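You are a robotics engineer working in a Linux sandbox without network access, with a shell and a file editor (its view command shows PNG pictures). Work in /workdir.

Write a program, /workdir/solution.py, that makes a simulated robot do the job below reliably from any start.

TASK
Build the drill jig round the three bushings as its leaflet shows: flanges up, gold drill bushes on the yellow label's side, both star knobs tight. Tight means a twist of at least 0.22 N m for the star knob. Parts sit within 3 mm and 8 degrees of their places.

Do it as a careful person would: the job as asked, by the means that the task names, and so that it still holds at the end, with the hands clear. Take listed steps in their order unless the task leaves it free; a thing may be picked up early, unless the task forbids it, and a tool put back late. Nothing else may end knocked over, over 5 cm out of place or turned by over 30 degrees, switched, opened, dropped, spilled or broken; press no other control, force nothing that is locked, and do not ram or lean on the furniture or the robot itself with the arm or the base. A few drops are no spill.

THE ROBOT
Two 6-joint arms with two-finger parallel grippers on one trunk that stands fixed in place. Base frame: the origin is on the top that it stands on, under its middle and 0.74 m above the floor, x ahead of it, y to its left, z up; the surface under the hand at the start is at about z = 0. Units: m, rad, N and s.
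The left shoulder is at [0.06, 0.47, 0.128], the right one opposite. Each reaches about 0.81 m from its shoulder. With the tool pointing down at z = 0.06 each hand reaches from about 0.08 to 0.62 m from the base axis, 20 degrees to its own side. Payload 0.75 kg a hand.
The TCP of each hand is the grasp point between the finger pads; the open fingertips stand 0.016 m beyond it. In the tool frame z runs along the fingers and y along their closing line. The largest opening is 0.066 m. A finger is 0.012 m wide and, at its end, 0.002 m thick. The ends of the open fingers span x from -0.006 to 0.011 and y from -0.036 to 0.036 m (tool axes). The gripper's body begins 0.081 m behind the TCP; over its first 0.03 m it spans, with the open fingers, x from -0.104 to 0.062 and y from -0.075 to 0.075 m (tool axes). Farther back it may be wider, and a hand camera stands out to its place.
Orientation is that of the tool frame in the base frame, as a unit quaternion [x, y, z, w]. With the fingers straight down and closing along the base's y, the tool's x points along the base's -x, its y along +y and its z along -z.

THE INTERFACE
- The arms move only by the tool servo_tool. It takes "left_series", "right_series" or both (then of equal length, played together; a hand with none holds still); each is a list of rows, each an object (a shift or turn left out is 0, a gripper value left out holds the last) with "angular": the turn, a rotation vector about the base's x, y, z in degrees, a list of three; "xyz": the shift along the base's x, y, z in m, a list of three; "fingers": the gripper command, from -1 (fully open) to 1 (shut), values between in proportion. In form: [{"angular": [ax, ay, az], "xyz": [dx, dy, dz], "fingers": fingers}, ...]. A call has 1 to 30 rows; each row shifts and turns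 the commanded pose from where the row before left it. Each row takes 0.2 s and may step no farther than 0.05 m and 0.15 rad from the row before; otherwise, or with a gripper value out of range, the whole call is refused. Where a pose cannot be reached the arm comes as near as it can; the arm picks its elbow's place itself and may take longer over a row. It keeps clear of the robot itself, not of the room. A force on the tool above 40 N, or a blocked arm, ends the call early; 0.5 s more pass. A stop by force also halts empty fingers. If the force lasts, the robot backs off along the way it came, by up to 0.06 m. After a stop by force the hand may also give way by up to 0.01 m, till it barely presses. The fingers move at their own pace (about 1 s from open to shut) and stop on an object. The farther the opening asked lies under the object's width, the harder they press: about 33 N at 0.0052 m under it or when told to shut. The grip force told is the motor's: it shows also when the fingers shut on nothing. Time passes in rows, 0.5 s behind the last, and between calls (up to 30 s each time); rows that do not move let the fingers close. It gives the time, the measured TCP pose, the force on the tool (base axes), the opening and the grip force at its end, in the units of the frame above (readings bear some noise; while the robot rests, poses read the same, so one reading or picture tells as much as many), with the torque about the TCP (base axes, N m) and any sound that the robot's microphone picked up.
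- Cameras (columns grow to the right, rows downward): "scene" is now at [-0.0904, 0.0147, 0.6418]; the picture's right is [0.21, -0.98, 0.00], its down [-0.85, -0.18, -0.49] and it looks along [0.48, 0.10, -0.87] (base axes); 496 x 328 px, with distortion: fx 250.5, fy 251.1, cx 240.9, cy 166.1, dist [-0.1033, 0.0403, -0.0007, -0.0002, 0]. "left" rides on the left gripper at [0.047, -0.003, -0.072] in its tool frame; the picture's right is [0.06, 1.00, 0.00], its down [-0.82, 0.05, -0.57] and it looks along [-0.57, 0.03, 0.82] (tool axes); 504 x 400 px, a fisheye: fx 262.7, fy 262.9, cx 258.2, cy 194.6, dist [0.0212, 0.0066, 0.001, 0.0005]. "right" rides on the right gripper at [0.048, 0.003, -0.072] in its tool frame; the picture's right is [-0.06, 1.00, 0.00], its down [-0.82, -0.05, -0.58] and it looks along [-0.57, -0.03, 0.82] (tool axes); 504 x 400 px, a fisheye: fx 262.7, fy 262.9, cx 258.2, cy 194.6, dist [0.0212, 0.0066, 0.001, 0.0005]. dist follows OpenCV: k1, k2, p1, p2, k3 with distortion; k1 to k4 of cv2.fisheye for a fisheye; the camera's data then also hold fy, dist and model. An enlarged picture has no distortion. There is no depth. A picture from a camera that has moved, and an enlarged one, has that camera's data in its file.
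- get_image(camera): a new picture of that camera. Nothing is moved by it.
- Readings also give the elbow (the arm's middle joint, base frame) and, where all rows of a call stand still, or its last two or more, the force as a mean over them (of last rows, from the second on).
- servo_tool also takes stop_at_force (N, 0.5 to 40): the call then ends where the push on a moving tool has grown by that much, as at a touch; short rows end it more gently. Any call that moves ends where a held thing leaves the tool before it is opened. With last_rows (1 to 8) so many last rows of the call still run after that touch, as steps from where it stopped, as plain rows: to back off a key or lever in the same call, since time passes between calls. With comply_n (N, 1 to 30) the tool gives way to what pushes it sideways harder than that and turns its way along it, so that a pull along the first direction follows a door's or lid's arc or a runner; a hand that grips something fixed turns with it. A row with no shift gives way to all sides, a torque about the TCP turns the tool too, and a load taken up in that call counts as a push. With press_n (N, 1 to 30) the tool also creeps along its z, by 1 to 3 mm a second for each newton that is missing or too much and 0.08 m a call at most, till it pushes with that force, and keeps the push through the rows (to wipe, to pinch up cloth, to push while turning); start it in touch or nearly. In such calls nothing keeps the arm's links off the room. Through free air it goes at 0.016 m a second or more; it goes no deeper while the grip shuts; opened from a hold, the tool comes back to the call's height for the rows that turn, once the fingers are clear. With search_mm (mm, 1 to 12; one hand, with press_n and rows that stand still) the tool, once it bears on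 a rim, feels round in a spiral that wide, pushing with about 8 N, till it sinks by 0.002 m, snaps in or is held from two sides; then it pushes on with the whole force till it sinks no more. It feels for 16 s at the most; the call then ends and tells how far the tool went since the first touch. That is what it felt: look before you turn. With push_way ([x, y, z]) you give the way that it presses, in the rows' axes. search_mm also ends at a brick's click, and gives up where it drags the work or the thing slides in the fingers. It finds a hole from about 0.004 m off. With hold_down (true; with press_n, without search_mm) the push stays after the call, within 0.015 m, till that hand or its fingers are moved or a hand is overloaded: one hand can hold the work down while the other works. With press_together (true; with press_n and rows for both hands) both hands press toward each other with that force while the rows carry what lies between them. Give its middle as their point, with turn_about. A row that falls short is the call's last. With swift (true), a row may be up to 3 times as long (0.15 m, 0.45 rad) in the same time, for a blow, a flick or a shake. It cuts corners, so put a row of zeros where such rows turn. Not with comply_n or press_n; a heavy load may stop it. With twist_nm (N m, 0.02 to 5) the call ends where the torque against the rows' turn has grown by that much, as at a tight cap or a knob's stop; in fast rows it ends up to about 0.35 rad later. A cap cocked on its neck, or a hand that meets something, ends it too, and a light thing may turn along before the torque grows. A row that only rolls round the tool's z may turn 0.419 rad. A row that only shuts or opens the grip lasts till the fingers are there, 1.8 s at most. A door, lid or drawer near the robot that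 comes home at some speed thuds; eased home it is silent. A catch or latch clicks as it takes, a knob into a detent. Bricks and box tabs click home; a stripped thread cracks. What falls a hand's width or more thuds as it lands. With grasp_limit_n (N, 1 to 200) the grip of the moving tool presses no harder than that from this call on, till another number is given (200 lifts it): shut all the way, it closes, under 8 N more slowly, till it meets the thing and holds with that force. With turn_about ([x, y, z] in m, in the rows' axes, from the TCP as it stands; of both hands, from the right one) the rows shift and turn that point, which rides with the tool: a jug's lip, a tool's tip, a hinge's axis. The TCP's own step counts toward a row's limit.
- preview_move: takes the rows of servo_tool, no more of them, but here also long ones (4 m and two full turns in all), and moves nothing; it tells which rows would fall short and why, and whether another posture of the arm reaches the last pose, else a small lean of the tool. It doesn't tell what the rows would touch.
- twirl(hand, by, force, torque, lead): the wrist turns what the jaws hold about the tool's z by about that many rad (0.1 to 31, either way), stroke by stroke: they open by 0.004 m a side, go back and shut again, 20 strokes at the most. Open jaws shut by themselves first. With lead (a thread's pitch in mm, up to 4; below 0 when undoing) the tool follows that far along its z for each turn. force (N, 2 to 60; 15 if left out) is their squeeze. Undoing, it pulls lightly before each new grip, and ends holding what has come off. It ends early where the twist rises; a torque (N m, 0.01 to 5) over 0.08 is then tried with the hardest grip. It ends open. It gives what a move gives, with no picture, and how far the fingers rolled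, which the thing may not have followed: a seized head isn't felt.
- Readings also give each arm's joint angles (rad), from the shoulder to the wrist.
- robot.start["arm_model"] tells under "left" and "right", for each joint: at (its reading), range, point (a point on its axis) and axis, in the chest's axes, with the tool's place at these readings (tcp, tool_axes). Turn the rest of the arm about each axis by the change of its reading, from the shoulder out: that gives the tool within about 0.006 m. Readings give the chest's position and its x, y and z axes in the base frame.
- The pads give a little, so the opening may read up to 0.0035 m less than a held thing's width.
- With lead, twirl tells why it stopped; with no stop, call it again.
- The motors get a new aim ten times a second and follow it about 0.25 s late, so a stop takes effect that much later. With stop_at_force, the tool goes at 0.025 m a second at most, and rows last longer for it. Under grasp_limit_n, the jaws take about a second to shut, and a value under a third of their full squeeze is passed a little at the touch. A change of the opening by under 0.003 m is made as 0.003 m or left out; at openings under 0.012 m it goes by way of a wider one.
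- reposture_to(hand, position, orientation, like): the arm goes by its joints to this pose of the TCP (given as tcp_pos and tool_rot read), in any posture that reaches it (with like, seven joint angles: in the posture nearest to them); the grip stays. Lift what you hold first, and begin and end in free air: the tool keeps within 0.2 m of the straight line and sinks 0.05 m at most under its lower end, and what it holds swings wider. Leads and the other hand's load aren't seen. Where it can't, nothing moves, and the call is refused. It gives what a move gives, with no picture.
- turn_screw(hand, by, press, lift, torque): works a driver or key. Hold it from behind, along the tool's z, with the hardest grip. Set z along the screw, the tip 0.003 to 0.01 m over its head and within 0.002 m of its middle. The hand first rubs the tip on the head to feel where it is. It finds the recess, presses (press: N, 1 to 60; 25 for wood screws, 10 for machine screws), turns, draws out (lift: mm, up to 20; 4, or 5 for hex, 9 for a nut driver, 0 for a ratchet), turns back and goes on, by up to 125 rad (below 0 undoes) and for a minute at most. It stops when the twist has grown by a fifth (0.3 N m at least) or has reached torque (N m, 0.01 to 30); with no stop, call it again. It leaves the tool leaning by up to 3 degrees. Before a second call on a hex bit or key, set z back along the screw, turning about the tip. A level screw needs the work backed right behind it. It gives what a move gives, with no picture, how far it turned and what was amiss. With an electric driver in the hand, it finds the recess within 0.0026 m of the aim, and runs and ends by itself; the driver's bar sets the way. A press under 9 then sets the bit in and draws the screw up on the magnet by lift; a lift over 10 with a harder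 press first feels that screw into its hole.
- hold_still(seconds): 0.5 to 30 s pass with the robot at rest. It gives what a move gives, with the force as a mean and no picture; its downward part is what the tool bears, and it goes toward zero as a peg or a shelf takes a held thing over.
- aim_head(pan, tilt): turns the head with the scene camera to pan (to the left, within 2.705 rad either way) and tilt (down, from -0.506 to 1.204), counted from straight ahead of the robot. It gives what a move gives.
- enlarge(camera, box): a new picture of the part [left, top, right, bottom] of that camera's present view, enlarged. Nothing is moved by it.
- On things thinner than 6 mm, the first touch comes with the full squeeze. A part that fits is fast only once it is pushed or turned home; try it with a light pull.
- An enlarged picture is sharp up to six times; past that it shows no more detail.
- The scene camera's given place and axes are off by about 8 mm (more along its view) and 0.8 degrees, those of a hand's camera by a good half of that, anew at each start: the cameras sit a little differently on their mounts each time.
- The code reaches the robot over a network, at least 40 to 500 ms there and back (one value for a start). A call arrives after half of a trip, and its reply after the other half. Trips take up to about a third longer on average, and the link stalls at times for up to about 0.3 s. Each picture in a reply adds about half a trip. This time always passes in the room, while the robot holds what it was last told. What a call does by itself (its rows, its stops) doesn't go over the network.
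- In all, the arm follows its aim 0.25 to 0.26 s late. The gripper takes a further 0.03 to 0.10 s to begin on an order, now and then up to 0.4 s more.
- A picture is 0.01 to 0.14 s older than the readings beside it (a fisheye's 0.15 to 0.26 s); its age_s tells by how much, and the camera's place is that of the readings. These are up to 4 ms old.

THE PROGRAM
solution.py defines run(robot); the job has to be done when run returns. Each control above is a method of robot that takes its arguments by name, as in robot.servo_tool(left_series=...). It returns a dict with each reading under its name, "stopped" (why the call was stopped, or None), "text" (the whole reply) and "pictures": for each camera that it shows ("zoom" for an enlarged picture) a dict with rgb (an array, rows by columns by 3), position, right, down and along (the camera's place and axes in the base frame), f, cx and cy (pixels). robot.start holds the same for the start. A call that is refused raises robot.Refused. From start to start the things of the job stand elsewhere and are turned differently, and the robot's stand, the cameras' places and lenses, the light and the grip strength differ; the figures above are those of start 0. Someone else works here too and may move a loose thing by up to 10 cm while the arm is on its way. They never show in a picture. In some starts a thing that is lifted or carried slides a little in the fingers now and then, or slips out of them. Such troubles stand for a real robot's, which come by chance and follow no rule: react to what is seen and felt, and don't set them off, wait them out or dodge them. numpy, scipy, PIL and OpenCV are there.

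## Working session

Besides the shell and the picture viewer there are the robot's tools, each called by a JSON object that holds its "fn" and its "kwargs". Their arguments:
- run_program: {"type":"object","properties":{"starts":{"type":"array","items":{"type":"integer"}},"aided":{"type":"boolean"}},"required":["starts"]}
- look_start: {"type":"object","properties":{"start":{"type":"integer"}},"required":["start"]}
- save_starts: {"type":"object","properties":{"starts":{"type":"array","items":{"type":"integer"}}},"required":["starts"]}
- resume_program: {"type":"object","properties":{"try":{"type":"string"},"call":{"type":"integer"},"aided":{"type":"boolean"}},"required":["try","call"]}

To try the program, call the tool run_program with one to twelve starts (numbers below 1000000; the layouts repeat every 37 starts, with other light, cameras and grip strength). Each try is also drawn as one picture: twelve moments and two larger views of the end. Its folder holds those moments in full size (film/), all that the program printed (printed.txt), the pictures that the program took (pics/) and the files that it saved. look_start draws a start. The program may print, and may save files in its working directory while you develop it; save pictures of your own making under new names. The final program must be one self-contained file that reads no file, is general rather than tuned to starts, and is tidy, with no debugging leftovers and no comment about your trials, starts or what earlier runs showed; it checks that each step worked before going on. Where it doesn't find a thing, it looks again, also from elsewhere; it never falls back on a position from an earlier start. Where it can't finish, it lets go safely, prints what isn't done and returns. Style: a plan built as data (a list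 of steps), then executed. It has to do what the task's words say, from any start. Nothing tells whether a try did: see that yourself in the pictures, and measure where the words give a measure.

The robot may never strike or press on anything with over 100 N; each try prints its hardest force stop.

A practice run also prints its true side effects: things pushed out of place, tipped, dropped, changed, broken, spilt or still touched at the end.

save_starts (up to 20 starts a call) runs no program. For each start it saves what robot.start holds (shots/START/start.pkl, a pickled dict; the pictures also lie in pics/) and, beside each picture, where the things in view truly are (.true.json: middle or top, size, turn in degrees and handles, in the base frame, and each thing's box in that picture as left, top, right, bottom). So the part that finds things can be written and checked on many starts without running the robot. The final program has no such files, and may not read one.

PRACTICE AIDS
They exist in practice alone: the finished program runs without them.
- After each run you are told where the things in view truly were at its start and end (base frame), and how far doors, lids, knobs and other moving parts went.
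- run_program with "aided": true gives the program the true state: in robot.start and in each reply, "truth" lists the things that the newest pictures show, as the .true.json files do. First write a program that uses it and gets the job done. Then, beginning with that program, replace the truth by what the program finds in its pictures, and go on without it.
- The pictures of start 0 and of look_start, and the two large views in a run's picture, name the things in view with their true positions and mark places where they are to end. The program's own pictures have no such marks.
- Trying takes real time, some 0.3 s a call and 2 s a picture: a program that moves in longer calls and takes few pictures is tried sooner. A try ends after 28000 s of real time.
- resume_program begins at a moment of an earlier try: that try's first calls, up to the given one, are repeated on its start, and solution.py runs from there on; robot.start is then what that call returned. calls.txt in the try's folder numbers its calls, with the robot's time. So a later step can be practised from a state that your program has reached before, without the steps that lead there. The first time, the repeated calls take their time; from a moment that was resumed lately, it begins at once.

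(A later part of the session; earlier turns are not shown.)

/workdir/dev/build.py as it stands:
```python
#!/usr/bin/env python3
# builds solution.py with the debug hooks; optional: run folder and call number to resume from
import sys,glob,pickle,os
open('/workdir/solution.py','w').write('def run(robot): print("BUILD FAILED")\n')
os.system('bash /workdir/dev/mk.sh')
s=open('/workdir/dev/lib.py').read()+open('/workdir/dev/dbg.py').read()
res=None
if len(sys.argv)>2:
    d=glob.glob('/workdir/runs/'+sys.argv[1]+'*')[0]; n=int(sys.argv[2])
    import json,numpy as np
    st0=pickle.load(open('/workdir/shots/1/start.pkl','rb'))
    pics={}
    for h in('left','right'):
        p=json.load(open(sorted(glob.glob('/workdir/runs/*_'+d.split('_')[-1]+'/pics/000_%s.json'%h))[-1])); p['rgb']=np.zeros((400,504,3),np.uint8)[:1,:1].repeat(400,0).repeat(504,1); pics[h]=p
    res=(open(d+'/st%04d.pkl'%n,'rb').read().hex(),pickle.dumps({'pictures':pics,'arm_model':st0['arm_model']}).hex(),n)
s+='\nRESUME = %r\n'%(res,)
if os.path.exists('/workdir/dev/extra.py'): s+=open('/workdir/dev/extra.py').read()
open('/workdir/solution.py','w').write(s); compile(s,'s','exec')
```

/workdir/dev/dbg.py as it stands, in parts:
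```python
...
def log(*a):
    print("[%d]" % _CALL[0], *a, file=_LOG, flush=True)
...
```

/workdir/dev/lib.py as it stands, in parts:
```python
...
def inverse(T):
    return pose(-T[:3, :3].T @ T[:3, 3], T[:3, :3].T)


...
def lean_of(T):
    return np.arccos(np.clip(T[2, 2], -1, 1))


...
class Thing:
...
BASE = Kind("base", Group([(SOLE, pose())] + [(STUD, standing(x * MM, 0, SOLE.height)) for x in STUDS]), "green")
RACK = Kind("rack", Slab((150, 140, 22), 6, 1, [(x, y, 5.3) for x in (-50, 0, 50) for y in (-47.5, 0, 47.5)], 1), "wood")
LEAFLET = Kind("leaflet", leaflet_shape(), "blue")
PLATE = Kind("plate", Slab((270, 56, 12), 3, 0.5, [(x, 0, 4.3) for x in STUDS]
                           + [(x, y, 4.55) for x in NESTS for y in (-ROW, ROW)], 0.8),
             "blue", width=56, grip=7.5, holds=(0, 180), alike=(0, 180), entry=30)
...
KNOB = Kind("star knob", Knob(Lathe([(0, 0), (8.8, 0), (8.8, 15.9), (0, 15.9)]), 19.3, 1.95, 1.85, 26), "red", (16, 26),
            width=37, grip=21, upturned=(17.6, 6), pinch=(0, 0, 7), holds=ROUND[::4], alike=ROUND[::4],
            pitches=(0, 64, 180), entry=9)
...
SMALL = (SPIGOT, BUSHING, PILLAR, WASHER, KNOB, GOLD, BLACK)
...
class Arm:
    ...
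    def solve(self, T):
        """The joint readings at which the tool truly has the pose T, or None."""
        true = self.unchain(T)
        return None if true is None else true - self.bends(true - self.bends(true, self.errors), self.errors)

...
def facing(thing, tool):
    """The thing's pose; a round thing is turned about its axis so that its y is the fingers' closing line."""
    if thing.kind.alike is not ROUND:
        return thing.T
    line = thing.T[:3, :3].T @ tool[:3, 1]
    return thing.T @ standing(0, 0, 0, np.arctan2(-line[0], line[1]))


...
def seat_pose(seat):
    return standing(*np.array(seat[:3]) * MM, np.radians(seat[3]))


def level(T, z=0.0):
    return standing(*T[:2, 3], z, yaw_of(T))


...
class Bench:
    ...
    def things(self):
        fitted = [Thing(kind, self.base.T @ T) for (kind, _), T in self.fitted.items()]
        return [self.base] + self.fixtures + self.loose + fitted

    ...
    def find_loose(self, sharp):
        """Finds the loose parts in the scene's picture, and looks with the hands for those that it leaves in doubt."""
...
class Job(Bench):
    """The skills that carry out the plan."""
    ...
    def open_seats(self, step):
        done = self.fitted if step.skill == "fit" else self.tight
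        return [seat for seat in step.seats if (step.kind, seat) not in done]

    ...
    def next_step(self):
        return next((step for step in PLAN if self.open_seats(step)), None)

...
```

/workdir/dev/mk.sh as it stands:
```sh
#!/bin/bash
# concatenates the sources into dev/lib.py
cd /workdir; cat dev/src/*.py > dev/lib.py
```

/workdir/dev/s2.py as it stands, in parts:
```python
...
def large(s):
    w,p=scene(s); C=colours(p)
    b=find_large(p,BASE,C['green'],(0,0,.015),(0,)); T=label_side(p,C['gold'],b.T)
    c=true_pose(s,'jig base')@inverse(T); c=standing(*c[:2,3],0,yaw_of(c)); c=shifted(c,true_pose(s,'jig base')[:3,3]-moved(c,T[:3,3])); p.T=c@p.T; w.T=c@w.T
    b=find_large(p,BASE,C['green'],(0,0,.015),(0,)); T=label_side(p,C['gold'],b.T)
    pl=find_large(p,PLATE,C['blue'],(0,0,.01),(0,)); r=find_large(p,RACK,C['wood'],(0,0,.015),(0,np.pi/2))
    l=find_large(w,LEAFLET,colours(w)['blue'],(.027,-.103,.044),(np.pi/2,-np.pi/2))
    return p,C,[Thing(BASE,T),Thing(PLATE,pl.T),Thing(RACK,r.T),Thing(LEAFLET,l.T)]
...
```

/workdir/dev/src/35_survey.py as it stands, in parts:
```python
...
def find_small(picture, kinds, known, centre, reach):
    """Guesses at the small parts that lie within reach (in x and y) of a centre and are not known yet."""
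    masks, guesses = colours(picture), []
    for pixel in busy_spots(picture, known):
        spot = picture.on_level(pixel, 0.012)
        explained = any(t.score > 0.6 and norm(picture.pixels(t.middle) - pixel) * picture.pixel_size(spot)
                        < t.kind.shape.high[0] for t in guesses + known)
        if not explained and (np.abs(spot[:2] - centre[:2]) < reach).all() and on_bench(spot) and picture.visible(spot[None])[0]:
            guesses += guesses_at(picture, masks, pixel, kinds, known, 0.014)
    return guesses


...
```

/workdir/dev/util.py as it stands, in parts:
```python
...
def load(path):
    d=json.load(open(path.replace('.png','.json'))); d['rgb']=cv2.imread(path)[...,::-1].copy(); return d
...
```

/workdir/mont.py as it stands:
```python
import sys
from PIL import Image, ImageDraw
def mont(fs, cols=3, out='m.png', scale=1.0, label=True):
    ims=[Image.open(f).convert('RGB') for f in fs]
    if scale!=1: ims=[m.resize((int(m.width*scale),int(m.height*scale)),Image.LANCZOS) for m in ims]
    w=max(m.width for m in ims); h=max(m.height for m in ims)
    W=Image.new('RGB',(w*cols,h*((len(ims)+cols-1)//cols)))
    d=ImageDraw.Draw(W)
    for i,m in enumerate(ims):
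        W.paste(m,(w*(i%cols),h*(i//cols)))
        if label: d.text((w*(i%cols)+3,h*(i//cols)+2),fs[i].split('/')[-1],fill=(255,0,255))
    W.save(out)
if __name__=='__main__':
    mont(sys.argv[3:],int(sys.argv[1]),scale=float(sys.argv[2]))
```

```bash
                if arm:
                    self.check_seat(arm, step.kind, seat)

    def next_step(self):
        return next((step for step in PLAN if self.open_seats(step)), None)

    def carry_out(self):
        """Works through the plan, starting afresh after each trouble, till it is done or a step has had its attempts."""
        attempts, trouble = dict.fromkeys(PLAN, 0), None
        while self.next_step():
            step = self.next_step()
            attempts[step] += 1
            if attempts[step] > PATIENCE:
                return
            try:
                if trouble:
                    self.recover(step)
                    trouble = None
                if self.open_seats(step):
                    getattr(self, step.skill)(step)
            except (Trouble, self.robot.Refused) as error:
                trouble = error
                print(f"Trying again: {trouble}.")


def run(robot):
    job = Job(robot)
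    job.get_ready()
    job.carry_out()
    job.empty_hands()
    job.park(*job.arms)
    for step in PLAN:
        if job.open_seats(step):
            print(f"Not done: {step.skill} {step.kind.name} ({len(job.open_seats(step))} of {len(step.seats)}).")
E
python3 - <<'E'
p='/workdir/dev/src/40_arm.py'; s=open(p).read()
s=s.replace('''    def move(self, T, step=0.03, free=True):''','''    def rise(self, height):
        """Joint angles along the way straight up, as far as the arm reaches."""
        for part in (1, 0.7, 0.4):
            T = shifted(self.tool(), UP * height * part)
            if height > 0.004 and self.solve(T) is not None:
                return self.straight(T)
        return [self.q]

    def wind_back(self, T):
        """Rolls the open hand round just over the pose T, and lowers it there."""
        over = shifted(T, UP * max(self.tool()[2, 3] - T[2, 3], 0.006))
        end = self.solve(over)
        self.follow([np.r_[end[:5], self.q[5]], end] + self.straight(T, 0.012, over))

    def move(self, T, step=0.03, free=True):''')
open(p,'w').write(s)
p='/workdir/dev/src/45_calibration.py'; s=open(p).read()
s=s.replace('''def calibrate(arms''','''def varied(arm, poses, count, spare):
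    """So many of the poses as differ most in the arm's joints, in an order that saves turning, and some spares."""
    if not poses:
        return []
    angles = np.array([arm.solve(tool) for tool in poses]) * [2, 2, 2, 2, 2, 0.7]
    chosen = [np.argmin([abs(yaw_of(tool) % (2 * np.pi) - np.pi) + norm(tool[:2, 2]) for tool in poses])]
    while len(chosen) < count + spare:
        chosen.append(norm(angles[:, None] - angles[chosen]).min(1).argmax())
    return [poses[k] for k in chosen[:1] + sorted(chosen[1:count], key=lambda k: angles[k, 5]) + chosen[count:]]


def calibrate(arms''')
open(p,'w').write(s)
p='/workdir/dev/src/35_survey.py'; s=open(p).read()
s=s.replace('''    return norm(a.middle - b.middle) < 0.75''','''    if (a.kind is PLATE) != (b.kind is PLATE):
        return False
    return norm(a.middle - b.middle) < 0.75''')
open(p,'w').write(s)
E
cat > dbg.py <<'E'


# ======== development only
import pickle, time, traceback, os
np.set_printoptions(precision=2, suppress=True, linewidth=200)
_LOG = open("log.txt", "w"); _J = []; _N = [0]; _CALL = [0]; _T = [0.0]
def log(*a):
    print("[%d]" % _CALL[0], *a, file=_LOG, flush=True)
def _draw(pic, items, name):
    im = np.ascontiguousarray(pic.rgb[..., ::-1]).copy()
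    for shape, T in items:
        for u in pic.outline(shape, T, 6)[1]:
            cv2.circle(im, tuple(np.round(u * 8).astype(int)), 6, (0, 255, 0), -1, cv2.LINE_AA, 3)
    cv2.putText(im, name, (4, 16), 0, .5, (255, 0, 255), 1)
    cv2.imwrite("o%04d.jpg" % _CALL[0], im, [1, 88])
_locate = locate
def locate(picture, shape, guesses, reach, doubt):
    fit = _locate(picture, shape, guesses, reach, doubt)
    who = traceback.extract_stack(limit=2)[0].name
    d = difference(fit.T, guesses[len(guesses) // 2])
    log("   see", who, "sup %.2f n %d" % (fit.support, fit.count), "d", d[:3] * 1e3, np.degrees(d[3:]))
    _draw(picture, [(shape, fit.T)], "%d %s %.2f" % (_CALL[0], who, fit.support))
    return fit
def _wrap(cls, name, before=None, after=None, result=None):
    f = getattr(cls, name)
    def g(self, *a, **k):
        if before: before(self, *a, **k)
        r = f(self, *a, **k)
        if after: after(self, *a, **k)
        if result: result(self, r, *a, **k)
        return r
    setattr(cls, name, g)
def _moved(self, T, step=0, free=True):
    d = difference(self.tool() @ (self.hold if self.held else pose()), T @ (self.hold if self.held else pose()))
    log("      move z %.1f" % (T[2, 3] * 1e3), "err", d[:3] * 1e3, np.degrees(d[3:]), "F", np.array(self.reply[self.side + "_force"]).round())
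_wrap(Arm, "move", after=_moved)
_wrap(Arm, "wind_back", after=_moved)
_wrap(Arm, "spread", after=lambda s, w: log("      spread %.1f -> %.1f" % (w * 1e3, s.width * 1e3), s.reply[s.side + "_finger_force"]))
def _where(a):
    j = _J[-1]; T = inverse(j.base.T) @ a.tool() @ (a.hold if a.held else pose())
    return "at %s tilt %s yaw %.1f F %s" % (T[:3, 3] * 1e3, np.degrees(T[:2, 2]), np.degrees(yaw_of(T)), np.array(a.reply[a.side + "_force"]).round())
_wrap(Arm, "press", before=lambda s, f, **k: log("      PRESS from", _where(s)), after=lambda s, f, **k: log("      PRESS", f, k, _where(s)))
_wrap(Arm, "twist", after=lambda s, a, *r, **k: log("      twist %.2f roll %.2f Tz %.2f w %.1f" % (a, s.roll, s.torque(), s.width * 1e3), _where(s)))
def _mv(m):
    return "%s %s at %s pitch %.0f lean %.2f yaw %.0f -> %s cost %.2f open %.0f" % (m.arm.side, m.thing.kind.name, (m.thing.middle * 1e3).round(), np.degrees(lean_of(m.thing.T)), -np.arcsin(np.clip(m.grip[2, 0], -1, 1)), np.degrees(yaw_of(m.grip)), (m.end[:3, 3] * 1e3).round(), m.cost, m.opening * 1e3)
_wrap(Job, "pick", before=lambda s, m: log("PICK t=%.0f" % _T[0], _mv(m)))
_wrap(Job, "insert", result=lambda s, r, a, p: log(" INSERT", r, (p[:3, 3] * 1e3).round(), _where(a)))
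_wrap(Job, "set_down", before=lambda s, a, T: log(" SETDOWN"))
_wrap(Job, "tighten", before=lambda s, st: log("TIGHTEN"))
_wrap(Job, "let_go", before=lambda s, a, *r: log("  release", _where(a)))
_wrap(Job, "sight_held", after=lambda s, a: log("   hold", moved(a.hold, a.held.waist[1]) * 1e3, "axis", np.degrees(a.hold[:2, 2])))
_wrap(Job, "sight_seat", result=lambda s, r, a, k, seat: log("  SEAT", k.name, "%.2f" % r[1].score, difference(r[1].T, seat_pose(seat))[:3] * 1e3, "%.1f" % np.degrees(difference(r[1].T, seat_pose(seat))[5])))
def _loose(s, p):
    _draw(p, [(t.kind.shape, t.T) for t in s.things()], "survey")
    log("LOOSE", len(s.loose), "of", sum(s.wanted().values()), "; ".join("%s %s %.0f %.2f" % (t.kind.name[:5], (t.middle * 1e3).round(), np.degrees(lean_of(t.T)), t.score) for t in s.loose))
_wrap(Job, "find_loose", after=_loose)
_wrap(Job, "guesses_in", result=lambda s, r, p, k, c, reach: log("  guesses", c, "; ".join("%s %s %.0f %.2f" % (t.kind.name[:5], (t.middle * 1e3).round(), np.degrees(lean_of(t.T)), t.score) for t in r if t.score > 0.4) if reach is not np.inf else len(r)))
_wrap(Job, "get_ready", after=lambda s: log("READY base", s.base.T[:2, 3] * 1e3, np.degrees(yaw_of(s.base.T)), [a.errors * 1e3 for a in s.arms]))
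_wrap(Job, "__init__", after=lambda s, r: _J.append(s))
_wrap(Trouble, "__init__", before=lambda s, *a: log("TROUBLE", *a))
_KINDS = [BASE, RACK, LEAFLET, PLATE, *SMALL]
def _state(job):
    th = lambda t: t and (_KINDS.index(t.kind), t.T, t.score)
    return dict(base=th(job.base), fixtures=[th(t) for t in job.fixtures], loose=[th(t) for t in job.loose], fitted=[(_KINDS.index(k), s, T) for (k, s), T in job.fitted.items()], corr=job.scene_correction,
                tight=[s for _, s in job.tight], refuted=[th(t) for t in job.refuted],
                arms=[dict(errors=a.errors, mount=a.mount, told_mount=a.told_mount, bias=a.bias, way=a.way, aim=a.aim, shoulder=a.shoulder, upper=a.upper, doubt=a.doubt) for a in job.arms])
def _restore(job, st):
    th = lambda t: Thing(_KINDS[t[0]], t[1], t[2])
    job.base = th(st["base"]); job.fixtures = [th(t) for t in st["fixtures"]]; job.loose = [th(t) for t in st["loose"]]
    job.fitted = {(_KINDS[f[0]], f[1]): f[2] if len(f) > 2 else seat_pose(f[1]) for f in st["fitted"]}; job.scene_correction = st["corr"]
    job.tight = {(KNOB, s) for s in st.get("tight", [])}; job.refuted = [th(t) for t in st.get("refuted", [])]
    for a, d in zip(job.arms, st["arms"]): a.__dict__.update(d)
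def _save(s, step):
    log("STATE"); pickle.dump(_state(s), open("st%04d.pkl" % _CALL[0], "wb"))
_wrap(Job, "fit", before=_save); _wrap(Job, "tighten", before=_save)
class _Robot:
    def __init__(self, r): self._r = r
    def __getattr__(self, name):
        f = getattr(self._r, name)
        if name in ("start", "Refused"): return f
        def g(**k):
            _CALL[0] += 1
            try: r = f(**k)
            except self._r.Refused as e:
                log("REFUSED", name, e); raise
            _T[0] = r.get("clock", _T[0])
            extra = [l for l in r["text"].split("\n") if l and not l.startswith(("clock", "left_", "right_", "chest", "head pan", "stopped")) and "joints allow" not in l]
            if r.get("stopped") or (extra and name not in ("get_image", "enlarge")): log("     ", name, "STOP:", r.get("stopped"), extra)
            return r
        return g
_run = run
def run(robot):
    r = _Robot(robot); t0 = time.time()
    if RESUME:
        class R2(_Robot):
            start = dict(robot.start)
        st0 = pickle.loads(bytes.fromhex(RESUME[1])); R2.start.update(st0); r = R2(robot)
        def ready(job):
            _restore(job, pickle.loads(bytes.fromhex(RESUME[0]))); _CALL[0] = RESUME[2]
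        Job.get_ready = ready
    try:
        _run(r)
    except BaseException as e:
        log(traceback.format_exc()[-1500:]); print("EXC", repr(e))
    j = _J[-1]
    log("END fitted", len(j.fitted), "real %.0f s" % (time.time() - t0)); print("fitted", len(j.fitted), "tight", len(j.tight), "real %.0f s" % (time.time() - t0))
E
python3 - <<'E'
p='/workdir/dev/util.py'; s=open(p).read()
s=s.replace("j.fitted=[(kinds[k],s) for k,s in st['fitted']]","j.fitted={(kinds[f[0]],f[1]):f[2] if len(f)>2 else seat_pose(f[1]) for f in st['fitted']}")
open(p,'w').write(s)
E
python3 build.py && cat p1.py
```

```text
from s2 import *
class R: pass
s=int(sys.argv[1]); r=R(); r.start=pickle.load(open('/workdir/shots/%d/start.pkl'%s,'rb')); j=Job(r)
p,C,K=large(s); j.base=Thing(BASE,level(K[0].T)); j.fixtures=[Thing(k.kind,level(k.T)) for k in K[2:]]; j.find_loose(p)
for a in j.arms: print([ (T[:3,3].round(2),round(np.degrees(yaw_of(T)))) for T in j.viewpoints(a,5)])
def pick(m): print('%.1fs'%(time.time()-t0),m.arm.side,m.thing.kind.name,m.thing.middle.round(3),'lean %.2f'%np.arcsin(m.grip[2,0]),'->',m.release[:3,3].round(3),'cost %.2f'%m.cost); j.loose.remove(m.thing); m.arm.q=m.arm.solve(m.release)
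def fit(m,seat): j.fitted.append((m.thing.kind,seat))
def set_down(m): m.thing.T=m.release@m.hold; j.loose.append(m.thing); print('    set down')
j.pick,j.fit,j.set_down=pick,fit,set_down; t0=time.time()
for st in PLAN: j.carry_out(st)
```

```bash
cd /workdir/dev; cat s1.py s2.py s3.py
```

```text
from util import *
import time
def scene(s,run='012'):
    d,t=pickle.load(open(glob.glob('/workdir/runs/%s_start%d/log.pkl'%(run,s))[0],'rb')); w=Picture(d); return w,stitch(w,[Picture(x) for x in t])
S=[1,4,5,6,8,11,12,13,14,17]
if __name__=='__main__':
  ims=[]
  for s in S:
    t0=time.time(); w,p=scene(s); C=colours(p)
    b=find_large(p,BASE,C['green'],(0,0,.015),(0,)); T=label_side(p,C['gold'],b.T)
    pl=find_large(p,PLATE,C['blue'],(0,0,.01),(0,)); r=find_large(p,RACK,C['wood'],(0,0,.015),(0,np.pi/2))
    l=find_large(w,LEAFLET,colours(w)['blue'],(.027,-.103,.044),(np.pi/2,-np.pi/2))
    print(s,'%.1fs'%(time.time()-t0),np.round([b.support,pl.support,r.support,l.support],2),(difference(T,true_pose(s,'jig base'))*1e3).round(),(pl.T[:3,3]-true_pose(s,'bush plate')[:3,3]).round(3),l.T[:3,3].round(3),round(yaw_of(l.T),2))
    ims.append(draw(w,[(BASE.shape,T),(PLATE.shape,pl.T),(RACK.shape,r.T),(LEAFLET.shape,l.T)])[:220,60:440])
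  sheet(ims,5)
from s1 import *
def large(s):
    w,p=scene(s); C=colours(p)
    b=find_large(p,BASE,C['green'],(0,0,.015),(0,)); T=label_side(p,C['gold'],b.T)
    c=true_pose(s,'jig base')@inverse(T); c=standing(*c[:2,3],0,yaw_of(c)); c=shifted(c,true_pose(s,'jig base')[:3,3]-moved(c,T[:3,3])); p.T=c@p.T; w.T=c@w.T
    b=find_large(p,BASE,C['green'],(0,0,.015),(0,)); T=label_side(p,C['gold'],b.T)
    pl=find_large(p,PLATE,C['blue'],(0,0,.01),(0,)); r=find_large(p,RACK,C['wood'],(0,0,.015),(0,np.pi/2))
    l=find_large(w,LEAFLET,colours(w)['blue'],(.027,-.103,.044),(np.pi/2,-np.pi/2))
    return p,C,[Thing(BASE,T),Thing(PLATE,pl.T),Thing(RACK,r.T),Thing(LEAFLET,l.T)]
if __name__=='__main__':
  for s in map(int,sys.argv[1:]):
    p,C,K=large(s); u=busy_spots(p,K); x=p.on_level(u,.01)
    ok=(x[:,0]>-.08)&(x[:,0]<.62)&(abs(x[:,1])<.62)&~LEAFLET.shape.hides(moved(inverse(K[3].T),x),moved(inverse(K[3].T),p.T[:3,3]))
    for c,r in (((.06,.47),.11),((.06,-.47),.11),((0,0),.07)): ok&=norm(x[:,:2]-c)>r
    u=u[ok]; print(len(u)); im=p.rgb.copy(); t0=time.time()
    for k,v in enumerate(u):
        g=sorted(guesses_at(p,C,v,SMALL,K,0.014),key=lambda t:-t.score)
        cv2.putText(im,str(k),tuple(v+[8,0]),0,.5,(255,0,255),1)
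        if g and g[0].score>.2: print(k,' | '.join('%s%d %.2f'%(t.kind.name[:5],round(np.degrees(lean_of(t.T))/10)*10,t.score) for t in g[:3]))
    print(time.time()-t0); sheet([im],1)
from s2 import *
NAME={'locating spigot':SPIGOT,'undrilled bushing':BUSHING,'gold drill bush':GOLD,'black drill bush':BLACK,'spacer pillar':PILLAR,'slotted washer':WASHER,'star knob':KNOB}
ims=[]
for s in list(map(int,sys.argv[1:])) or S:
    p,C,K=large(s); t0=time.time()
    p.blockers=[(LEAFLET.shape,K[3].T),(POLE,pose())]+[(ARM_FOOT,standing(.06,y)) for y in(-.47,.47)]
    F,G=find_small(p,{k:k.count for k in SMALL},K)
    rest=[g for g in G if not any(clash(g,t) for t in F)]; rest.sort(key=lambda t:-t.score)
    print(s,'%.0fs'%(time.time()-t0),len(F),'low',[(t.kind.name[:5],"%.2f"%t.score) for t in sorted(F,key=lambda t:t.score)[:3]],'false',[(t.kind.name[:5],"%.2f"%t.score,t.middle[:2].round(2).tolist()) for t in rest[:2]],'odd',[(t.kind.name[:5],round(np.degrees(lean_of(t.T)))) for t in F if lean_of(t.T)>.2])
    e=[]
    for t in truth(s):
        k=NAME.get(t['name']) or (PILLAR if 'pillar' in t['name'] else WASHER if 'washer' in t['name'] else None)
        if k:
            m=min([f for f in F if f.kind is k],key=lambda f:norm(f.middle-t['centre']),default=None); d=norm(m.middle-t['centre']) if m else 1; e.append(d)
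            if d>.012 or abs(np.degrees(lean_of(m.T))-t['tilt'])>20: print('   BAD',t['name'],t['centre'],t['tilt'],"%.3f"%d)
    print('   err',np.round([np.mean(e),np.max(e)],4),len(e))
    ims.append(draw(p,[(t.kind.shape,t.T) for t in F],spacing=4))
sheet(ims[:2],1)
```

```bash
cd /workdir/dev; cat > p1.py <<'E'
from s2 import *
import os
class R: pass
def state(s):
    r=R(); r.start=pickle.load(open('/workdir/shots/%d/start.pkl'%s,'rb')); j=Job(r); f='/workdir/dev/cache_%d.pkl'%s
    kinds=[BASE,RACK,LEAFLET,PLATE,*SMALL]
    if not os.path.exists(f):
        p,C,K=large(s); j.base=Thing(BASE,level(K[0].T)); j.fixtures=[Thing(k.kind,level(k.T)) for k in K[2:]]
        j.look_at=lambda *a:None; j.find_loose(p)
        pickle.dump([(kinds.index(t.kind),t.T,t.score) for t in j.things()],open(f,'wb'))
    th=[Thing(kinds[k],T,sc) for k,T,sc in pickle.load(open(f,'rb'))]; j.base=th[0]; j.fixtures=th[1:3]; j.loose=th[3:]
    return j
def dry(j,verbose=False):
    t0=time.time(); out=[]
    def pick(m):
        j.loose.remove(m.thing); m.arm.held=m.thing; m.arm.q=m.arm.solve(m.grip); j.m=m
        rel=m.end@inverse(inverse(m.grip)@facing(m.thing,m.grip))
        out.append('%s%s%.1f'%(m.arm.side[0],m.thing.kind.name[:2].upper(),m.cost)+('(%.0f %.2f>%.2f)'%(np.degrees(lean_of(m.thing.T)),-np.arcsin(m.grip[2,0]),-np.arcsin(rel[2,0])) if m.cost>2.2 else ''))
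    def check(arm,kind,seat): j.fitted[kind,seat]=seat_pose(seat); return True
    def set_down(arm,T): arm.held.T=T; j.loose.append(arm.held); out[-1]+='v'
    j.pick,j.insert,j.set_down,j.check_seat,j.let_go=pick,lambda *a:True,set_down,check,lambda *a:0
    j.tighten=lambda st:j.tight.add((KNOB,j.open_seats(st)[0]))
    try:
        while j.next_step() and len(out)<45: getattr(j,j.next_step().skill)(j.next_step())
    except Trouble as e: out.append(str(e))
    return '%.0fs '%(time.time()-t0)+' '.join(out)
if __name__=='__main__':
  for s in map(int,sys.argv[1:]):
    j=state(s); print(s,len(j.loose),[(t.kind.name[:5],round(t.score,2)) for t in j.loose if t.score<.55],dry(j),flush=True)
E
(OMP_NUM_THREADS=1 OPENBLAS_NUM_THREADS=1 python3 p1.py 1 4 5 6 8 > a.txt 2>&1 &  OMP_NUM_THREADS=1 OPENBLAS_NUM_THREADS=1 python3 p1.py 11 12 13 14 17 > b.txt 2>&1; wait); cat a.txt b.txt
```

```text
1 17 [('bushi', np.float64(0.53)), ('black', np.float64(0.54))] 3s rSP0.9 rSP6.4(90 -0.65>0.92)v lSP0.3 no spigot was found
4 17 [('black', np.float64(0.41))] 9s rSP0.4 rSP0.9 lSP3.9(90 0.82>-0.75)v lSP0.4 lBU0.4 lBU0.9 lBU2.2 lPI0.5 lPI0.1v rPI0.2 lPL0.9 lWA1.1 lWA0.1v rWA0.2 rST0.2 no star knob was found
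5 18 [('bushi', np.float64(0.52))] 17s rSP0.4 rSP0.8 rSP0.5 lBU0.5 lBU0.9 lBU2.1 rPI0.2 lPI0.6 rPL0.5 lWA0.3 lWA0.1v rWA0.3 rST0.2 rST0.1v lST0.2 rGO0.4 rGO0.5 no gold drill bush was found
6 18 [('bushi', np.float64(0.49)), ('spigo', np.float64(0.53)), ('black', np.float64(0.4))] 15s rSP0.9 lSP0.7 rSP2.0 lBU0.3 lBU0.4 lBU6.3(180 0.82>-0.75)v lBU3.9(90 -0.72>0.85)v lBU0.5 lPI0.5 rPI1.8 lPL0.5 lWA0.3 lWA1.1 rST0.2 rST1.2v lST0.2 rGO1.4 rGO1.4 no gold drill bush was found
8 18 [] 22s rSP2.0 lSP0.3 rSP0.9 lBU0.8 lBU0.6 lBU0.7 lPI0.5 lPI0.9 lPL0.5 lWA0.3 lWA0.9 rST0.2 rST0.1v lST0.2 rGO0.3 rGO0.7 rGO1.1 rBL0.4 rBL0.9 no black drill bush was found
11 18 [('pilla', np.float64(0.47)), ('black', np.float64(0.49))] 14s rSP0.4 rSP0.8 rSP0.5 lBU0.8 lBU1.5 lBU2.3(0 -0.50>-0.50) lPI0.3 lPI2.2(90 0.30>0.30)v lPI4.1(90 -0.65>0.92)v rPI0.5 rPL0.5 lWA0.5 lWA0.5v rWA0.4 rST0.2 rST1.5v lST0.2 rGO0.4 rGO1.1 no gold drill bush was found
12 16 [('gold ', np.float64(0.54)), ('black', np.float64(0.52))] 10s rSP0.9 lSP0.3 rSP2.1 lBU0.4 lBU0.6 lBU1.1 lPI0.5 no pillar was found
13 16 [] 10s rSP0.9 rSP2.0 rSP0.1v lSP0.3 lBU0.3 lBU0.4 lBU0.6 lPI0.5 no pillar was found
14 19 [] 22s rSP0.4 rSP0.7 rSP0.7 lBU0.3 lBU0.8 lBU1.9 rPI0.3 lPI2.1 lPL1.0 lWA0.3 rWA0.7 rST0.2 rST0.1v lST0.2 rGO0.7 rGO0.4 rGO0.7 rBL0.4 rBL0.5 rBL0.8
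17 19 [('black', np.float64(0.47))] 19s rSP0.3 rSP0.8 rSP0.5 rBU0.7 lBU2.3(0 -0.50>-0.50) rBU2.0 lPI0.7 rPI2.2 rPL0.5 lWA0.8 lWA0.1v rWA0.6 rST0.3 rST0.2 rGO0.7 rGO0.8 rGO2.0 rBL0.3 rBL0.4 lBL4.8(90 -0.65>0.92)v rBL0.5
```

```bash
cd /workdir/dev; python3 - <<'E'
p='src/35_survey.py'; s=open(p).read()
s=s.replace("for t in guesses + known)","for t in guesses + known if t.kind in SMALL)")
open(p,'w').write(s)
E
python3 build.py; rm cache_*; export OMP_NUM_THREADS=1 OPENBLAS_NUM_THREADS=1; (python3 p1.py 1 4 5 6 8 > a.txt 2>&1 &  python3 p1.py 11 12 13 14 17 > b.txt 2>&1; wait); cat a.txt b.txt | sed 's/np.float64//g'
```

```text
1 19 [('bushi', (0.53)), ('black', (0.54))] 24s rSP0.9 lSP0.3 rSP6.4(90 -0.65>0.92)v lSP0.5 lBU0.3 lBU0.4 lBU0.5 lPI0.6 lPI1.0 lPL0.5 lWA0.8 lWA0.4 rST0.2 rST0.5v lST0.2 lGO0.7 rGO0.7 rGO1.6 rBL0.4 rBL0.9 rBL1.0v lBL5.6(90 0.88>-0.69)v lBL0.4
4 19 [] 21s rSP0.4 rSP0.9 lSP3.9(90 0.82>-0.75)v lSP0.4 lBU0.4 lBU0.9 lBU2.2 lPI0.5 lPI0.1v rPI0.3 rBL0.1v lPL0.9 lWA1.1 lWA0.1v rWA0.2 rST0.2 lST0.2 rGO0.3 rGO0.8 rGO1.0 rBL0.6 rBL0.9 lBL0.6
5 19 [('bushi', (0.52))] 25s rSP0.4 rSP0.8 rSP0.5 lBU0.5 lBU0.9 lBU2.1 rPI0.2 lPI0.6 rPL0.5 lWA0.3 lWA0.1v rWA0.3 rST0.2 rST0.1v lST0.2 rGO0.3 rGO0.5 rGO0.8 rBL0.3 rBL0.6 rBL0.9
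6 18 [('bushi', (0.49)), ('black', (0.54)), ('spigo', (0.53))] 23s rSP0.9 lSP0.7 rSP2.0 lBU0.3 lBU0.4 lBU4.1(180 0.88>-0.69)v lBU3.7(90 0.88>-0.69)v lBU0.5 lPI0.5 rPI1.8 lPL0.5 lWA0.3 lWA1.1 rST0.2 rST1.2v lST0.2 rGO1.4 rGO1.4 no gold drill bush was found
8 19 [] 25s rSP2.0 lSP0.3 rSP0.9 lBU0.8 lBU0.6 lBU0.7 lPI0.5 lPI0.9 lPL0.5 lWA0.3 lWA0.9 rST0.2 rST0.1v lST0.2 rGO0.3 rGO0.7 rGO1.1 rBL0.4 rBL0.9 lBL0.7v lBL6.1(90 0.82>-0.75)v lBL0.3
11 19 [] 22s rSP0.4 rSP0.8 rSP0.5 lBU0.8 lBU1.5 lBU2.3(0 -0.50>-0.50) lPI0.3 rPI0.9 rGO5.0(90 -0.65>0.92)v rPL0.5 lWA0.4 lWA0.5v rWA0.4 rST0.2 rST1.4v lST0.2 rGO0.4 rGO1.1 rGO0.7 rBL0.3 rBL0.8 rBL0.5
12 19 [('gold ', (0.54))] 24s rSP0.9 lSP0.3 rSP2.1 lBU0.4 lBU0.6 lBU1.1 lPI0.5 lPI0.1v rPI0.8 lGO0.1v lPL0.6 lWA1.9 lWA0.8v rWA0.7 rST0.6 rST0.5v lST0.2 lGO0.3 rGO0.7 rGO0.9v lGO4.8(90 -0.65>0.92)v lGO0.5 rBL1.2 rBL2.0 lBL0.3
13 19 [] 25s rSP0.9 rSP2.0 rSP0.1v lSP0.3 lBU0.3 lBU0.4 lBU0.6 lPI0.5 lPI0.7 lPL0.5 lWA0.3 rWA0.9 lST0.9v lST0.1 rST0.3 lGO0.3 lGO0.4 rGO1.4 rBL2.6(0 -0.50>-0.50) lBL0.7 rBL2.1
14 19 [] 23s rSP0.4 rSP0.7 rSP0.7 lBU0.3 lBU0.8 lBU1.9 rPI0.3 lPI2.1 lPL1.0 lWA0.3 rWA0.7 rST0.2 rST0.1v lST0.2 rGO0.7 rGO0.4 rGO0.7 rBL0.4 rBL0.5 rBL0.8
17 19 [] 18s rSP0.3 rSP0.8 rSP0.5 rBU0.7 lBU2.3(0 -0.50>-0.50) rBU2.0 lPI0.7 rPI2.2 rBL0.1v rPL0.5 lWA0.8 lWA0.1v rWA0.6 rST0.3 rST0.2 rGO0.7 rGO0.8 rGO2.0 rBL0.3 rBL0.4 rBL0.5
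```

{"fn": "run_program", "kwargs": {"starts": [5,1]}}

```text
start 5: the program ran to its end; ended at 727 s after 424 calls; force stops 0; side effects: none; picture: runs/021_start5/film.png
truly, at the start (base frame, m): jig base middle [0.335, -0.02, 0.045], turned -90.0 degrees; locating spigot middle [0.078, -0.12, 0.022], turned 74.0 degrees; undrilled bushing middle [0.457, 0.036, 0.013], turned 101.0 degrees; gold drill bush middle [0.285, -0.448, 0.011], turned 26.0 degrees; black drill bush middle [0.421, -0.353, 0.011], turned -19.0 degrees; locating spigot middle [0.441, -0.1, 0.022], turned -43.0 degrees; undrilled bushing middle [0.206, 0.387, 0.013], turned -57.0 degrees; gold drill bush middle [0.46, -0.314, 0.011], turned 105.0 degrees; black drill bush middle [0.422, -0.263, 0.011], turned 42.0 degrees; locating spigot middle [0.056, -0.291, 0.022], turned 53.0 degrees; undrilled bushing middle [0.186, 0.166, 0.013], turned -12.0 degrees; gold drill bush middle [0.175, -0.113, 0.011], turned -161.0 degrees; black drill bush middle [0.415, -0.056, 0.011], turned -176.0 degrees; bush plate middle [0.245, -0.061, 0.006], turned -90.0 degrees; spacer pillar middle [0.088, 0.267, 0.018], turned 151.0 degrees; slotted washer middle [0.074, 0.158, 0.005], turned 175.0 degrees
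truly, at the end (base frame, m): jig base middle [0.335, -0.02, 0.045], turned -90.0 degrees; undrilled bushing middle [0.335, -0.081, 0.047], turned 101.0 degrees; gold drill bush middle [0.285, -0.448, 0.011], turned 26.0 degrees; black drill bush middle [0.421, -0.353, 0.011], turned -19.0 degrees; undrilled bushing middle [0.335, -0.02, 0.047], turned -123.0 degrees; gold drill bush middle [0.46, -0.314, 0.011], turned 105.0 degrees; black drill bush middle [0.422, -0.263, 0.011], turned 42.0 degrees; undrilled bushing middle [0.336, 0.042, 0.047], turned -12.0 degrees; gold drill bush middle [0.175, -0.113, 0.011], turned -161.0 degrees; black drill bush middle [0.415, -0.056, 0.011], turned -176.0 degrees; bush plate middle [0.337, -0.021, 0.083], turned -91.0 degrees; spacer pillar middle [0.335, 0.095, 0.042], turned -163.0 degrees; slotted washer middle [0.074, 0.158, 0.005], turned 175.0 degrees; spacer pillar middle [0.335, -0.135, 0.042], turned 109.0 degrees; slotted washer middle [0.253, 0.173, 0.005], turned -149.0 degrees; star knob middle [0.55, -0.376, 0.013], turned 43.0 degrees
Trying again: the right arm was stopped in row 5 (right hand): the held thing left the tool; the commanded pose is now the measured one.
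Trying again: no plate can be reached.
Trying again: no plate can be reached.
Trying again: no plate can be reached.
Trying again: no plate can be reached.
Trying again: no plate can be reached.
Trying again: no plate can be reached.
Trying again: no plate can be reached.
Trying again: no plate can be reached.
Trying again: no plate can be reached.
Trying again: no plate can be reached.
Trying again: no plate can be reached.
Trying again: no plate can be reached.
Trying again: no plate can be reached.
Not done: fit plate (1 of 1).
Not done: fit washer (2 of 2).
Not done: fit star knob (2 of 2).
Not done: tighten star knob (2 of 2).
Not done: fit gold drill bush (3 of 3).
Not done: fit black drill bush (3 of 3).
fitted 8 tight 0 real 829 s

start 1: the program ran to its end; ended at 1384 s after 770 calls; force stops 0; side effects: none; picture: runs/021_start1/film.png
truly, at the start (base frame, m): jig base middle [0.304, 0.077, 0.045], turned 97.0 degrees; locating spigot middle [0.001, -0.263, 0.022], turned 162.0 degrees; undrilled bushing middle [0.284, 0.268, 0.013], turned -77.0 degrees; gold drill bush middle [0.278, -0.244, 0.011], turned -15.0 degrees; black drill bush middle [0.233, -0.346, 0.007], turned 105.0 degrees; locating spigot middle [0.209, 0.098, 0.022], turned -94.0 degrees; undrilled bushing middle [0.198, 0.162, 0.013], turned 177.0 degrees; gold drill bush middle [0.114, -0.079, 0.011], turned -32.0 degrees; black drill bush middle [0.389, -0.265, 0.011], turned 156.0 degrees; locating spigot middle [0.26, -0.33, 0.012], turned 6.0 degrees; undrilled bushing middle [-0.041, 0.188, 0.013], turned 135.0 degrees; gold drill bush middle [0.072, -0.204, 0.011], turned -147.0 degrees; black drill bush middle [0.343, -0.224, 0.011], turned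 -95.0 degrees; bush plate middle [0.125, 0.08, 0.006], turned -90.0 degrees; spacer pillar middle [0.087, 0.249, 0.018], turned 90.0 degrees; slotted washer middle [0.382, 0.463, 0.005], turned -35.0 degrees
truly, at the end (base frame, m): jig base middle [0.304, 0.077, 0.045], turned 97.0 degrees; gold drill bush middle [0.314, 0.14, 0.072], turned 23.0 degrees; black drill bush middle [0.279, 0.136, 0.072], turned -147.0 degrees; gold drill bush middle [0.329, 0.017, 0.072], turned 6.0 degrees; black drill bush middle [0.293, 0.013, 0.072], turned -168.0 degrees; gold drill bush middle [0.322, 0.079, 0.072], turned -50.0 degrees; black drill bush middle [0.286, 0.075, 0.072], turned -77.0 degrees; bush plate middle [0.304, 0.077, 0.066], turned -83.0 degrees; spacer pillar middle [0.317, -0.038, 0.042], turned -158.0 degrees; slotted washer middle [0.291, 0.192, 0.077], turned 95.0 degrees; slotted washer middle [0.317, -0.037, 0.077], turned 98.0 degrees; star knob middle [0.317, -0.037, 0.094], turned -142.0 degrees; star knob middle [0.291, 0.191, 0.094], turned 35.0 degrees; vee block middle [0.53, 0.52, 0.023], turned -80.0 degrees; vee block middle [0.545, 0.605, 0.023], turned -97.0 degrees; bush block middle [0.195, -0.2, 0.011], turned -90.0 degrees
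Trying again: the star knob did not come tight on its washer.
Trying again: the left arm did not arrive.
fitted 19 tight 2 real 1472 s
```

```bash
cd /workdir; cat > dev/sm.sh <<'E'
#!/bin/bash
# short summary of runs
for d in "$@"; do echo "== $d"; grep -E "TROUBLE|STOP|REFUSED|END|Error|INSERT False|guesses \[|SEAT|PRESS 1" $d/log.txt | grep -v "it sank and bears" | sed -E 's/; the commanded pose is now the measured one//; s/ +/ /g; s/ drill bush//; s/stopped in row [0-9]+ \(([a-z]+) hand\)//' | cut -c1-${W:-150} | tr '\n' '|'; echo; done
E
chmod +x dev/sm.sh; dev/sm.sh $(ls -d runs/* | tail -2)
```

```text
== runs/021_start1
[38] guesses [0. 0.] 697|[62] SEAT spigot 0.86 [ 0.42 -0.36 0.08] -0.0|[88] SEAT spigot 0.79 [ 0.64 0.13 -0.12] 0.2|[134] SEAT spigot 0.81 [ 0.12 -0.34 0.47] 0.1|[157] SEAT bushing 0.86 [-0.3 -0.67 0.14] -0.0|[181] SEAT bushing 0.92 [ 0.4 0.44 -0.52] 0.1|[204] SEAT bushing 0.84 [ 0.12 -0.06 0.43] 0.0|[229] SEAT pillar 0.92 [-0.41 -0.4 0.11] 0.0|[253] SEAT pillar 0.89 [-0.13 0.61 1.29] 0.2|[275] SEAT plate 0.77 [ 0.01 -0.03 0.02] -0.1|[298] SEAT washer 0.70 [ 0.4 -0.12 -0.24] 0.3|[322] SEAT washer 0.80 [ 0.08 -0.1 0.49] -0.2|[347] SEAT star knob 0.69 [ 0.72 -0.33 8.63] 0.2|[390] SEAT star knob 0.70 [ 0.3 -0.16 9.99] 1.0|[395] SEAT star knob 0.72 [-1.56 -0.01 10.15] -0.0|[430] servo_tool STOP: : the torque grew by the amount asked []|[440] SEAT star knob 0.70 [-1.21 0.82 3.29] 31.7|[445] SEAT star knob 0.67 [ 2.43 0.32 10.78] 0.9|[480] servo_tool STOP: : the torque grew by the amount asked []|[492] SEAT star knob 0.69 [1.75 0.05 4.2 ] 32.1|[492] TROUBLE the star knob did not come tight on its washer|[504] guesses [0. 0.] 120|[508] SEAT star knob 0.68 [ 1.9 -0.24 3.98] 32.0|[511] servo_tool STOP: : the torque grew by the amount asked []|[519] SEAT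 star knob 0.71 [ 1.46 -0.16 3.3 ] 28.7|[545] SEAT gold 0.68 [-0.35 0.38 0.34] -0.1|[566] PRESS 10 {'search_mm': 5} at [ 0.66 -20.52 62.71] tilt [-2.01 1.42] yaw 120.0 F [-1. -2. -1.]|[572] SEAT gold 0.78 [-0.49 0.14 0.8 ] 0.0|[615] SEAT gold 0.60 [-0.56 0.26 0.64] -0.0|[635] PRESS 10 {'search_mm': 5} at [-65.74 17.8 62.95] tilt [0.14 0.28] yaw -15.0 F [-0. 2. 2.]|[642] SEAT black 0.70 [-1.35 0.37 1.7 ] -0.0|[661] PRESS 10 {'search_mm': 5} at [ 1.15 16.89 63.25] tilt [-0.23 -0.03] yaw -29.9 F [-2. -2. 2.]|[667] SEAT black 0.80 [0.18 0.01 0.28] -0.1|[699] TROUBLE the left arm did not arrive|[725] guesses [0. 0.] 96|[767] SEAT black 0.55 [0.32 0.01 0.91] -0.1|[770] END fitted 19 real 1472 s|
== runs/021_start5
[39] guesses [0. 0.] 943|[64] SEAT spigot 0.79 [-0.1 -0.01 0.74] 0.1|[84] PRESS 10 {'search_mm': 5} at [-64.47 0.42 9.93] tilt [ 0.53 -0.2 ] yaw 0.2 F [1. 0. 6.]|[90] SEAT spigot 0.77 [ 0.5 0.3 -0.35] 0.0|[112] PRESS 10 {'search_mm': 5} at [0.62 0.06 9.62] tilt [ 0.07 -0.5 ] yaw -0.3 F [-2. -3. -0.]|[118] SEAT spigot 0.86 [ 0.3 0.13 -0.73] -0.0|[146] SEAT bushing 0.82 [ 0.32 0.44 -0.14] -0.0|[166] servo_tool STOP: None ['the left tool went since the first touch: [0.0042, 0.0008, -0.0023]']|[166] PRESS 10 {'search_mm': 5} at [ 0.77 4.91 31.89] tilt [-2.96 -1.16] yaw -90.6 F [-5. 9. 6.]|[172] SEAT bushing 0.92 [ 0.18 -0.76 -0.91] -0.0|[196] SEAT bushing 0.83 [0.07 0.35 0.03] -0.0|[220] SEAT pillar 0.91 [-0.13 0.27 0.96] -0.0|[245] SEAT pillar 0.84 [-0.15 -0.01 0.69] -0.0|[262] PRESS 10 {'search_mm': 5} at [ 0.08 0.4 81.6 ] tilt [1.56 0.04] yaw 179.8 F [3. 4. 4.]|[265] PRESS 12 {} at [ 0.52 0.87 78.91] tilt [ 1.11 -0.92] yaw 179.7 F [ -6. -12. 7.]|[265] INSERT False [ 0. 0. 60.] at [ 0.52 0.87 78.91] tilt [ 1.11 -0.92] yaw 179.7 F [ -6. -12. 7.]|[267] servo_tool STOP: :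 the held thing left the tool []|[267] TROUBLE the right arm was : the held thing left the tool|[281] guesses [0. 0.] 304|[281] TROUBLE no plate can be reached|[292] guesses [0. 0.] 301|[292] TROUBLE no plate can be reached|[303] guesses [0. 0.] 289|[303] TROUBLE no plate can be reached|[314] guesses [0. 0.] 279|[314] TROUBLE no plate can be reached|[325] guesses [0. 0.] 295|[325] TROUBLE no plate can be reached|[336] guesses [0. 0.] 305|[338] guesses [ 0.28 -0.15 0.01] black [421. -57. 10.] 0 0.59; gold [ 343. -298. 32.] 0 0.52; gold [ 346. -299. 32.] 180 0.49; gold [ 343. -251. 32.] |[341] guesses [0.28 0.15 0.01] |[344] guesses [ 0.48 -0.15 0.01] plate [ 556. -123. 6.] 0 0.63|[344] TROUBLE no plate can be reached|[356] guesses [0. 0.] 276|[356] TROUBLE no plate can be reached|[367] guesses [0. 0.] 285|[367] TROUBLE no plate can be reached|[378] guesses [0. 0.] 276|[378] TROUBLE no plate can be reached|[389] guesses [0. 0.] 289|[389] TROUBLE no plate can be reached|[400] guesses [0. 0.] 269|[400] TROUBLE no plate can be reached|[411] guesses [0. 0.] 275|[411] TROUBLE no plate can be reached|[422] guesses [0. 0.] 304|[422] TROUBLE no plate can be reached|[424] END fitted 8 real 829 s|
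```

```bash
cd /workdir; grep -E "^\[(24[5-9]|25[0-9]|26[0-9])\]" runs/021_start5/log.txt | cut -c1-190; echo; grep -E "^\[(26[5-9]|27[0-4])\]" runs/021_start1/log.txt | cut -c1-190; cd runs/021_start5; python3 /workdir/mont.py 3 1 o0255.jpg o0256.jpg o0281.jpg; ls o02[5-8]*
```

```text
[245]    see sight_seat sup 0.84 n 539 d [-0.01  0.15  0.69] [ 0.06  0.12 -0.01]
[245]   SEAT pillar 0.84 [-0.15 -0.01  0.69] -0.0
[245] STATE
[245] PICK t=465 right plate at [247. -63.   6.] pitch 0 lean 0.00 yaw -90 -> [340. -23.  60.] cost 0.47 open 66
[246]       spread 66.0 -> 65.7 0.1
[248]       move z 109.5 err [-0.73  3.35  1.13] [ 0.07 -0.01 -0.06] F [0. 1. 4.]
[249]    see pick sup 1.00 n 184 d [ 2.97 -1.76 -3.3 ] [0.08 0.07 9.98]
[250]       move z 43.2 err [0.7  0.55 1.09] [-0.01 -0.06  0.23] F [-0.  0.  3.]
[251]       move z 18.2 err [-0.14  0.01  0.12] [ 0.17  0.15 -0.08] F [1. 1. 2.]
[252]       spread 0.0 -> 55.9 32.7
[253]       move z 42.9 err [-0.41 -2.55 -7.48] [-1.12  0.61 -0.32] F [  1.   0. -10.]
[255]    see sight_jig sup 0.68 n 298 d [ 0.08 -0.3   0.37] [ 0.08 -0.05 -0.46]
[256]    see best sup 0.90 n 359 d [-0.16 -0.39  3.11] [-0.39  0.03  0.02]
[256]    hold [3.86 0.16 8.99] axis [-0.56  0.13]
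[257]       move z 126.9 err [-0.56  0.41  0.13] [-0.1   0.02  0.05] F [-5. -8. -7.]
[258]       move z 118.9 err [0.22 0.35 0.61] [0.16 0.05 0.1 ] F [ 6. 10. -3.]
[259]       move z 113.9 err [0.21 0.28 2.47] [ 0.05 -0.17  0.16] F [-0. -2. -3.]
[260]       move z 109.9 err [-0.17  0.57  2.12] [0.04 0.07 0.01] F [ 0.  1. -2.]
[261]       move z 98.9 err [0.12 0.72 7.65] [ 0.41 -0.16  0.02] F [ 1.  3. 14.]
[261]       PRESS from at [-0.61  0.04 90.02] tilt [ 0.49 -0.21] yaw -180.0 F [ 1.  3. 14.]
[262]       servo_tool STOP: stopped in row 4 (right hand): it sank and bears again, or is held from two sides; the commanded pose is now the measured one ['the right tool went since the fir
[262]       PRESS 10 {'search_mm': 5} at [ 0.08  0.4  81.6 ] tilt [1.56 0.04] yaw 179.8 F [3. 4. 4.]
[264]       move z 73.9 err [ 0.62 -0.5  21.62] [ 1.21 -0.9  -0.35] F [-5. -8. 20.]
[264]       PRESS from at [ 0.56  0.81 78.99] tilt [ 1.29 -0.94] yaw 179.7 F [-5. -8. 20.]
[265]       PRESS 12 {} at [ 0.52  0.87 78.91] tilt [ 1.11 -0.92] yaw 179.7 F [ -6. -12.   7.]
[265]  INSERT False [ 0.  0. 60.] at [ 0.52  0.87 78.91] tilt [ 1.11 -0.92] yaw 179.7 F [ -6. -12.   7.]
[267]       servo_tool STOP: stopped in row 5 (right hand): the held thing left the tool; the commanded pose is now the measured one []
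[267] TROUBLE the right arm was stopped in row 5 (right hand): the held thing left the tool; the commanded pose is now the measured one
[268]       spread 66.0 -> 65.7 0.0

[265]    see best sup 0.75 n 320 d [0.13 0.63 1.88] [ 0.14 -0.64 -0.04]
[265]    hold [ 2.55  0.13 10.57] axis [-0.   -0.54]
[266]       move z 129.1 err [-0.52 -1.59 -0.04] [ 0.08 -0.02 -0.03] F [-5.  7. -6.]
[267]       move z 121.1 err [-0.05 -1.11  1.35] [-0.1  -0.15 -0.02] F [ 1. -1. -2.]
[268]       move z 116.1 err [-0.23 -0.5   1.72] [-0.16 -0.17  0.  ] F [ 1. -1. -2.]
[269]       move z 112.1 err [ 0.04 -0.39  2.28] [-0.29 -0.24 -0.03] F [ 0. -1. -2.]
[270]       move z 101.1 err [ 0.04 -0.05  2.02] [0.04 0.2  0.09] F [-0.  0. -2.]
[271]       move z 76.1 err [ 0.46 -0.58  5.22] [-0.28  0.27  0.27] F [-2. -0.  2.]
[271]  INSERT True [ 0.  0. 60.] at [-0.41 -0.47 63.2 ] tilt [ 0.5  -0.36] yaw 0.3 F [-2. -0.  2.]
[271]   release at [-0.41 -0.47 63.2 ] tilt [ 0.5  -0.36] yaw 0.3 F [-2. -0.  2.]
[272]       spread 66.0 -> 65.9 0.0
[273]       move z 101.1 err [0.58 0.64 4.44] [-0.3  -0.21  0.29] F [ 1. -1. -4.]
o0255.jpg
o0256.jpg
o0281.jpg
```

```bash
cd /workdir/runs/021_start5; ls film pics | tr '\n' ' ' | cut -c1-600; python3 - <<'E'
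import cv2,glob,numpy as np
fs=sorted(glob.glob('pics/*zoom*.png'))
a=cv2.imread('o0255.jpg'); b=cv2.imread('o0256.jpg'); c=cv2.imread('o0281.jpg'); print(c.shape)
h,w=c.shape[:2]; c=c[int(h*.12):int(h*.12)+200,int(w*.3):int(w*.3)+504]; c=cv2.resize(c,None,fx=2,fy=2)
cv2.imwrite('/workdir/m.png',np.vstack([np.hstack([a,b]),c]))
E
```

```text
film: 00_0s.png 01_28s.png 02_77s.png 03_135s.png 04_197s.png 05_252s.png 06_355s.png 07_440s.png 08_554s.png 09_629s.png 10_700s.png 11_727s.png  pics: 000_left.json 000_left.png 000_right.json 000_right.png 000_scene.json 000_scene.png 009_scene.json 009_scene.png 010_zoom.json 010_zoom.png 011_zoom.json 011_zoom.png 012_zoom.json 012_zoom.png 013_zoom.json 013_zoom.png 014_zoom.json 014_zoom.png 015_zoom.json 015_zoom.png 016_zoom.json 016_zoom.png 017_zoom.json 017_zoom.png 020_left.json 020_left.png 024_left.json 024_left.png 027_left.json 027_left.png 029_left.json 029_left.png 032_left.
(787, 1545, 3)
```

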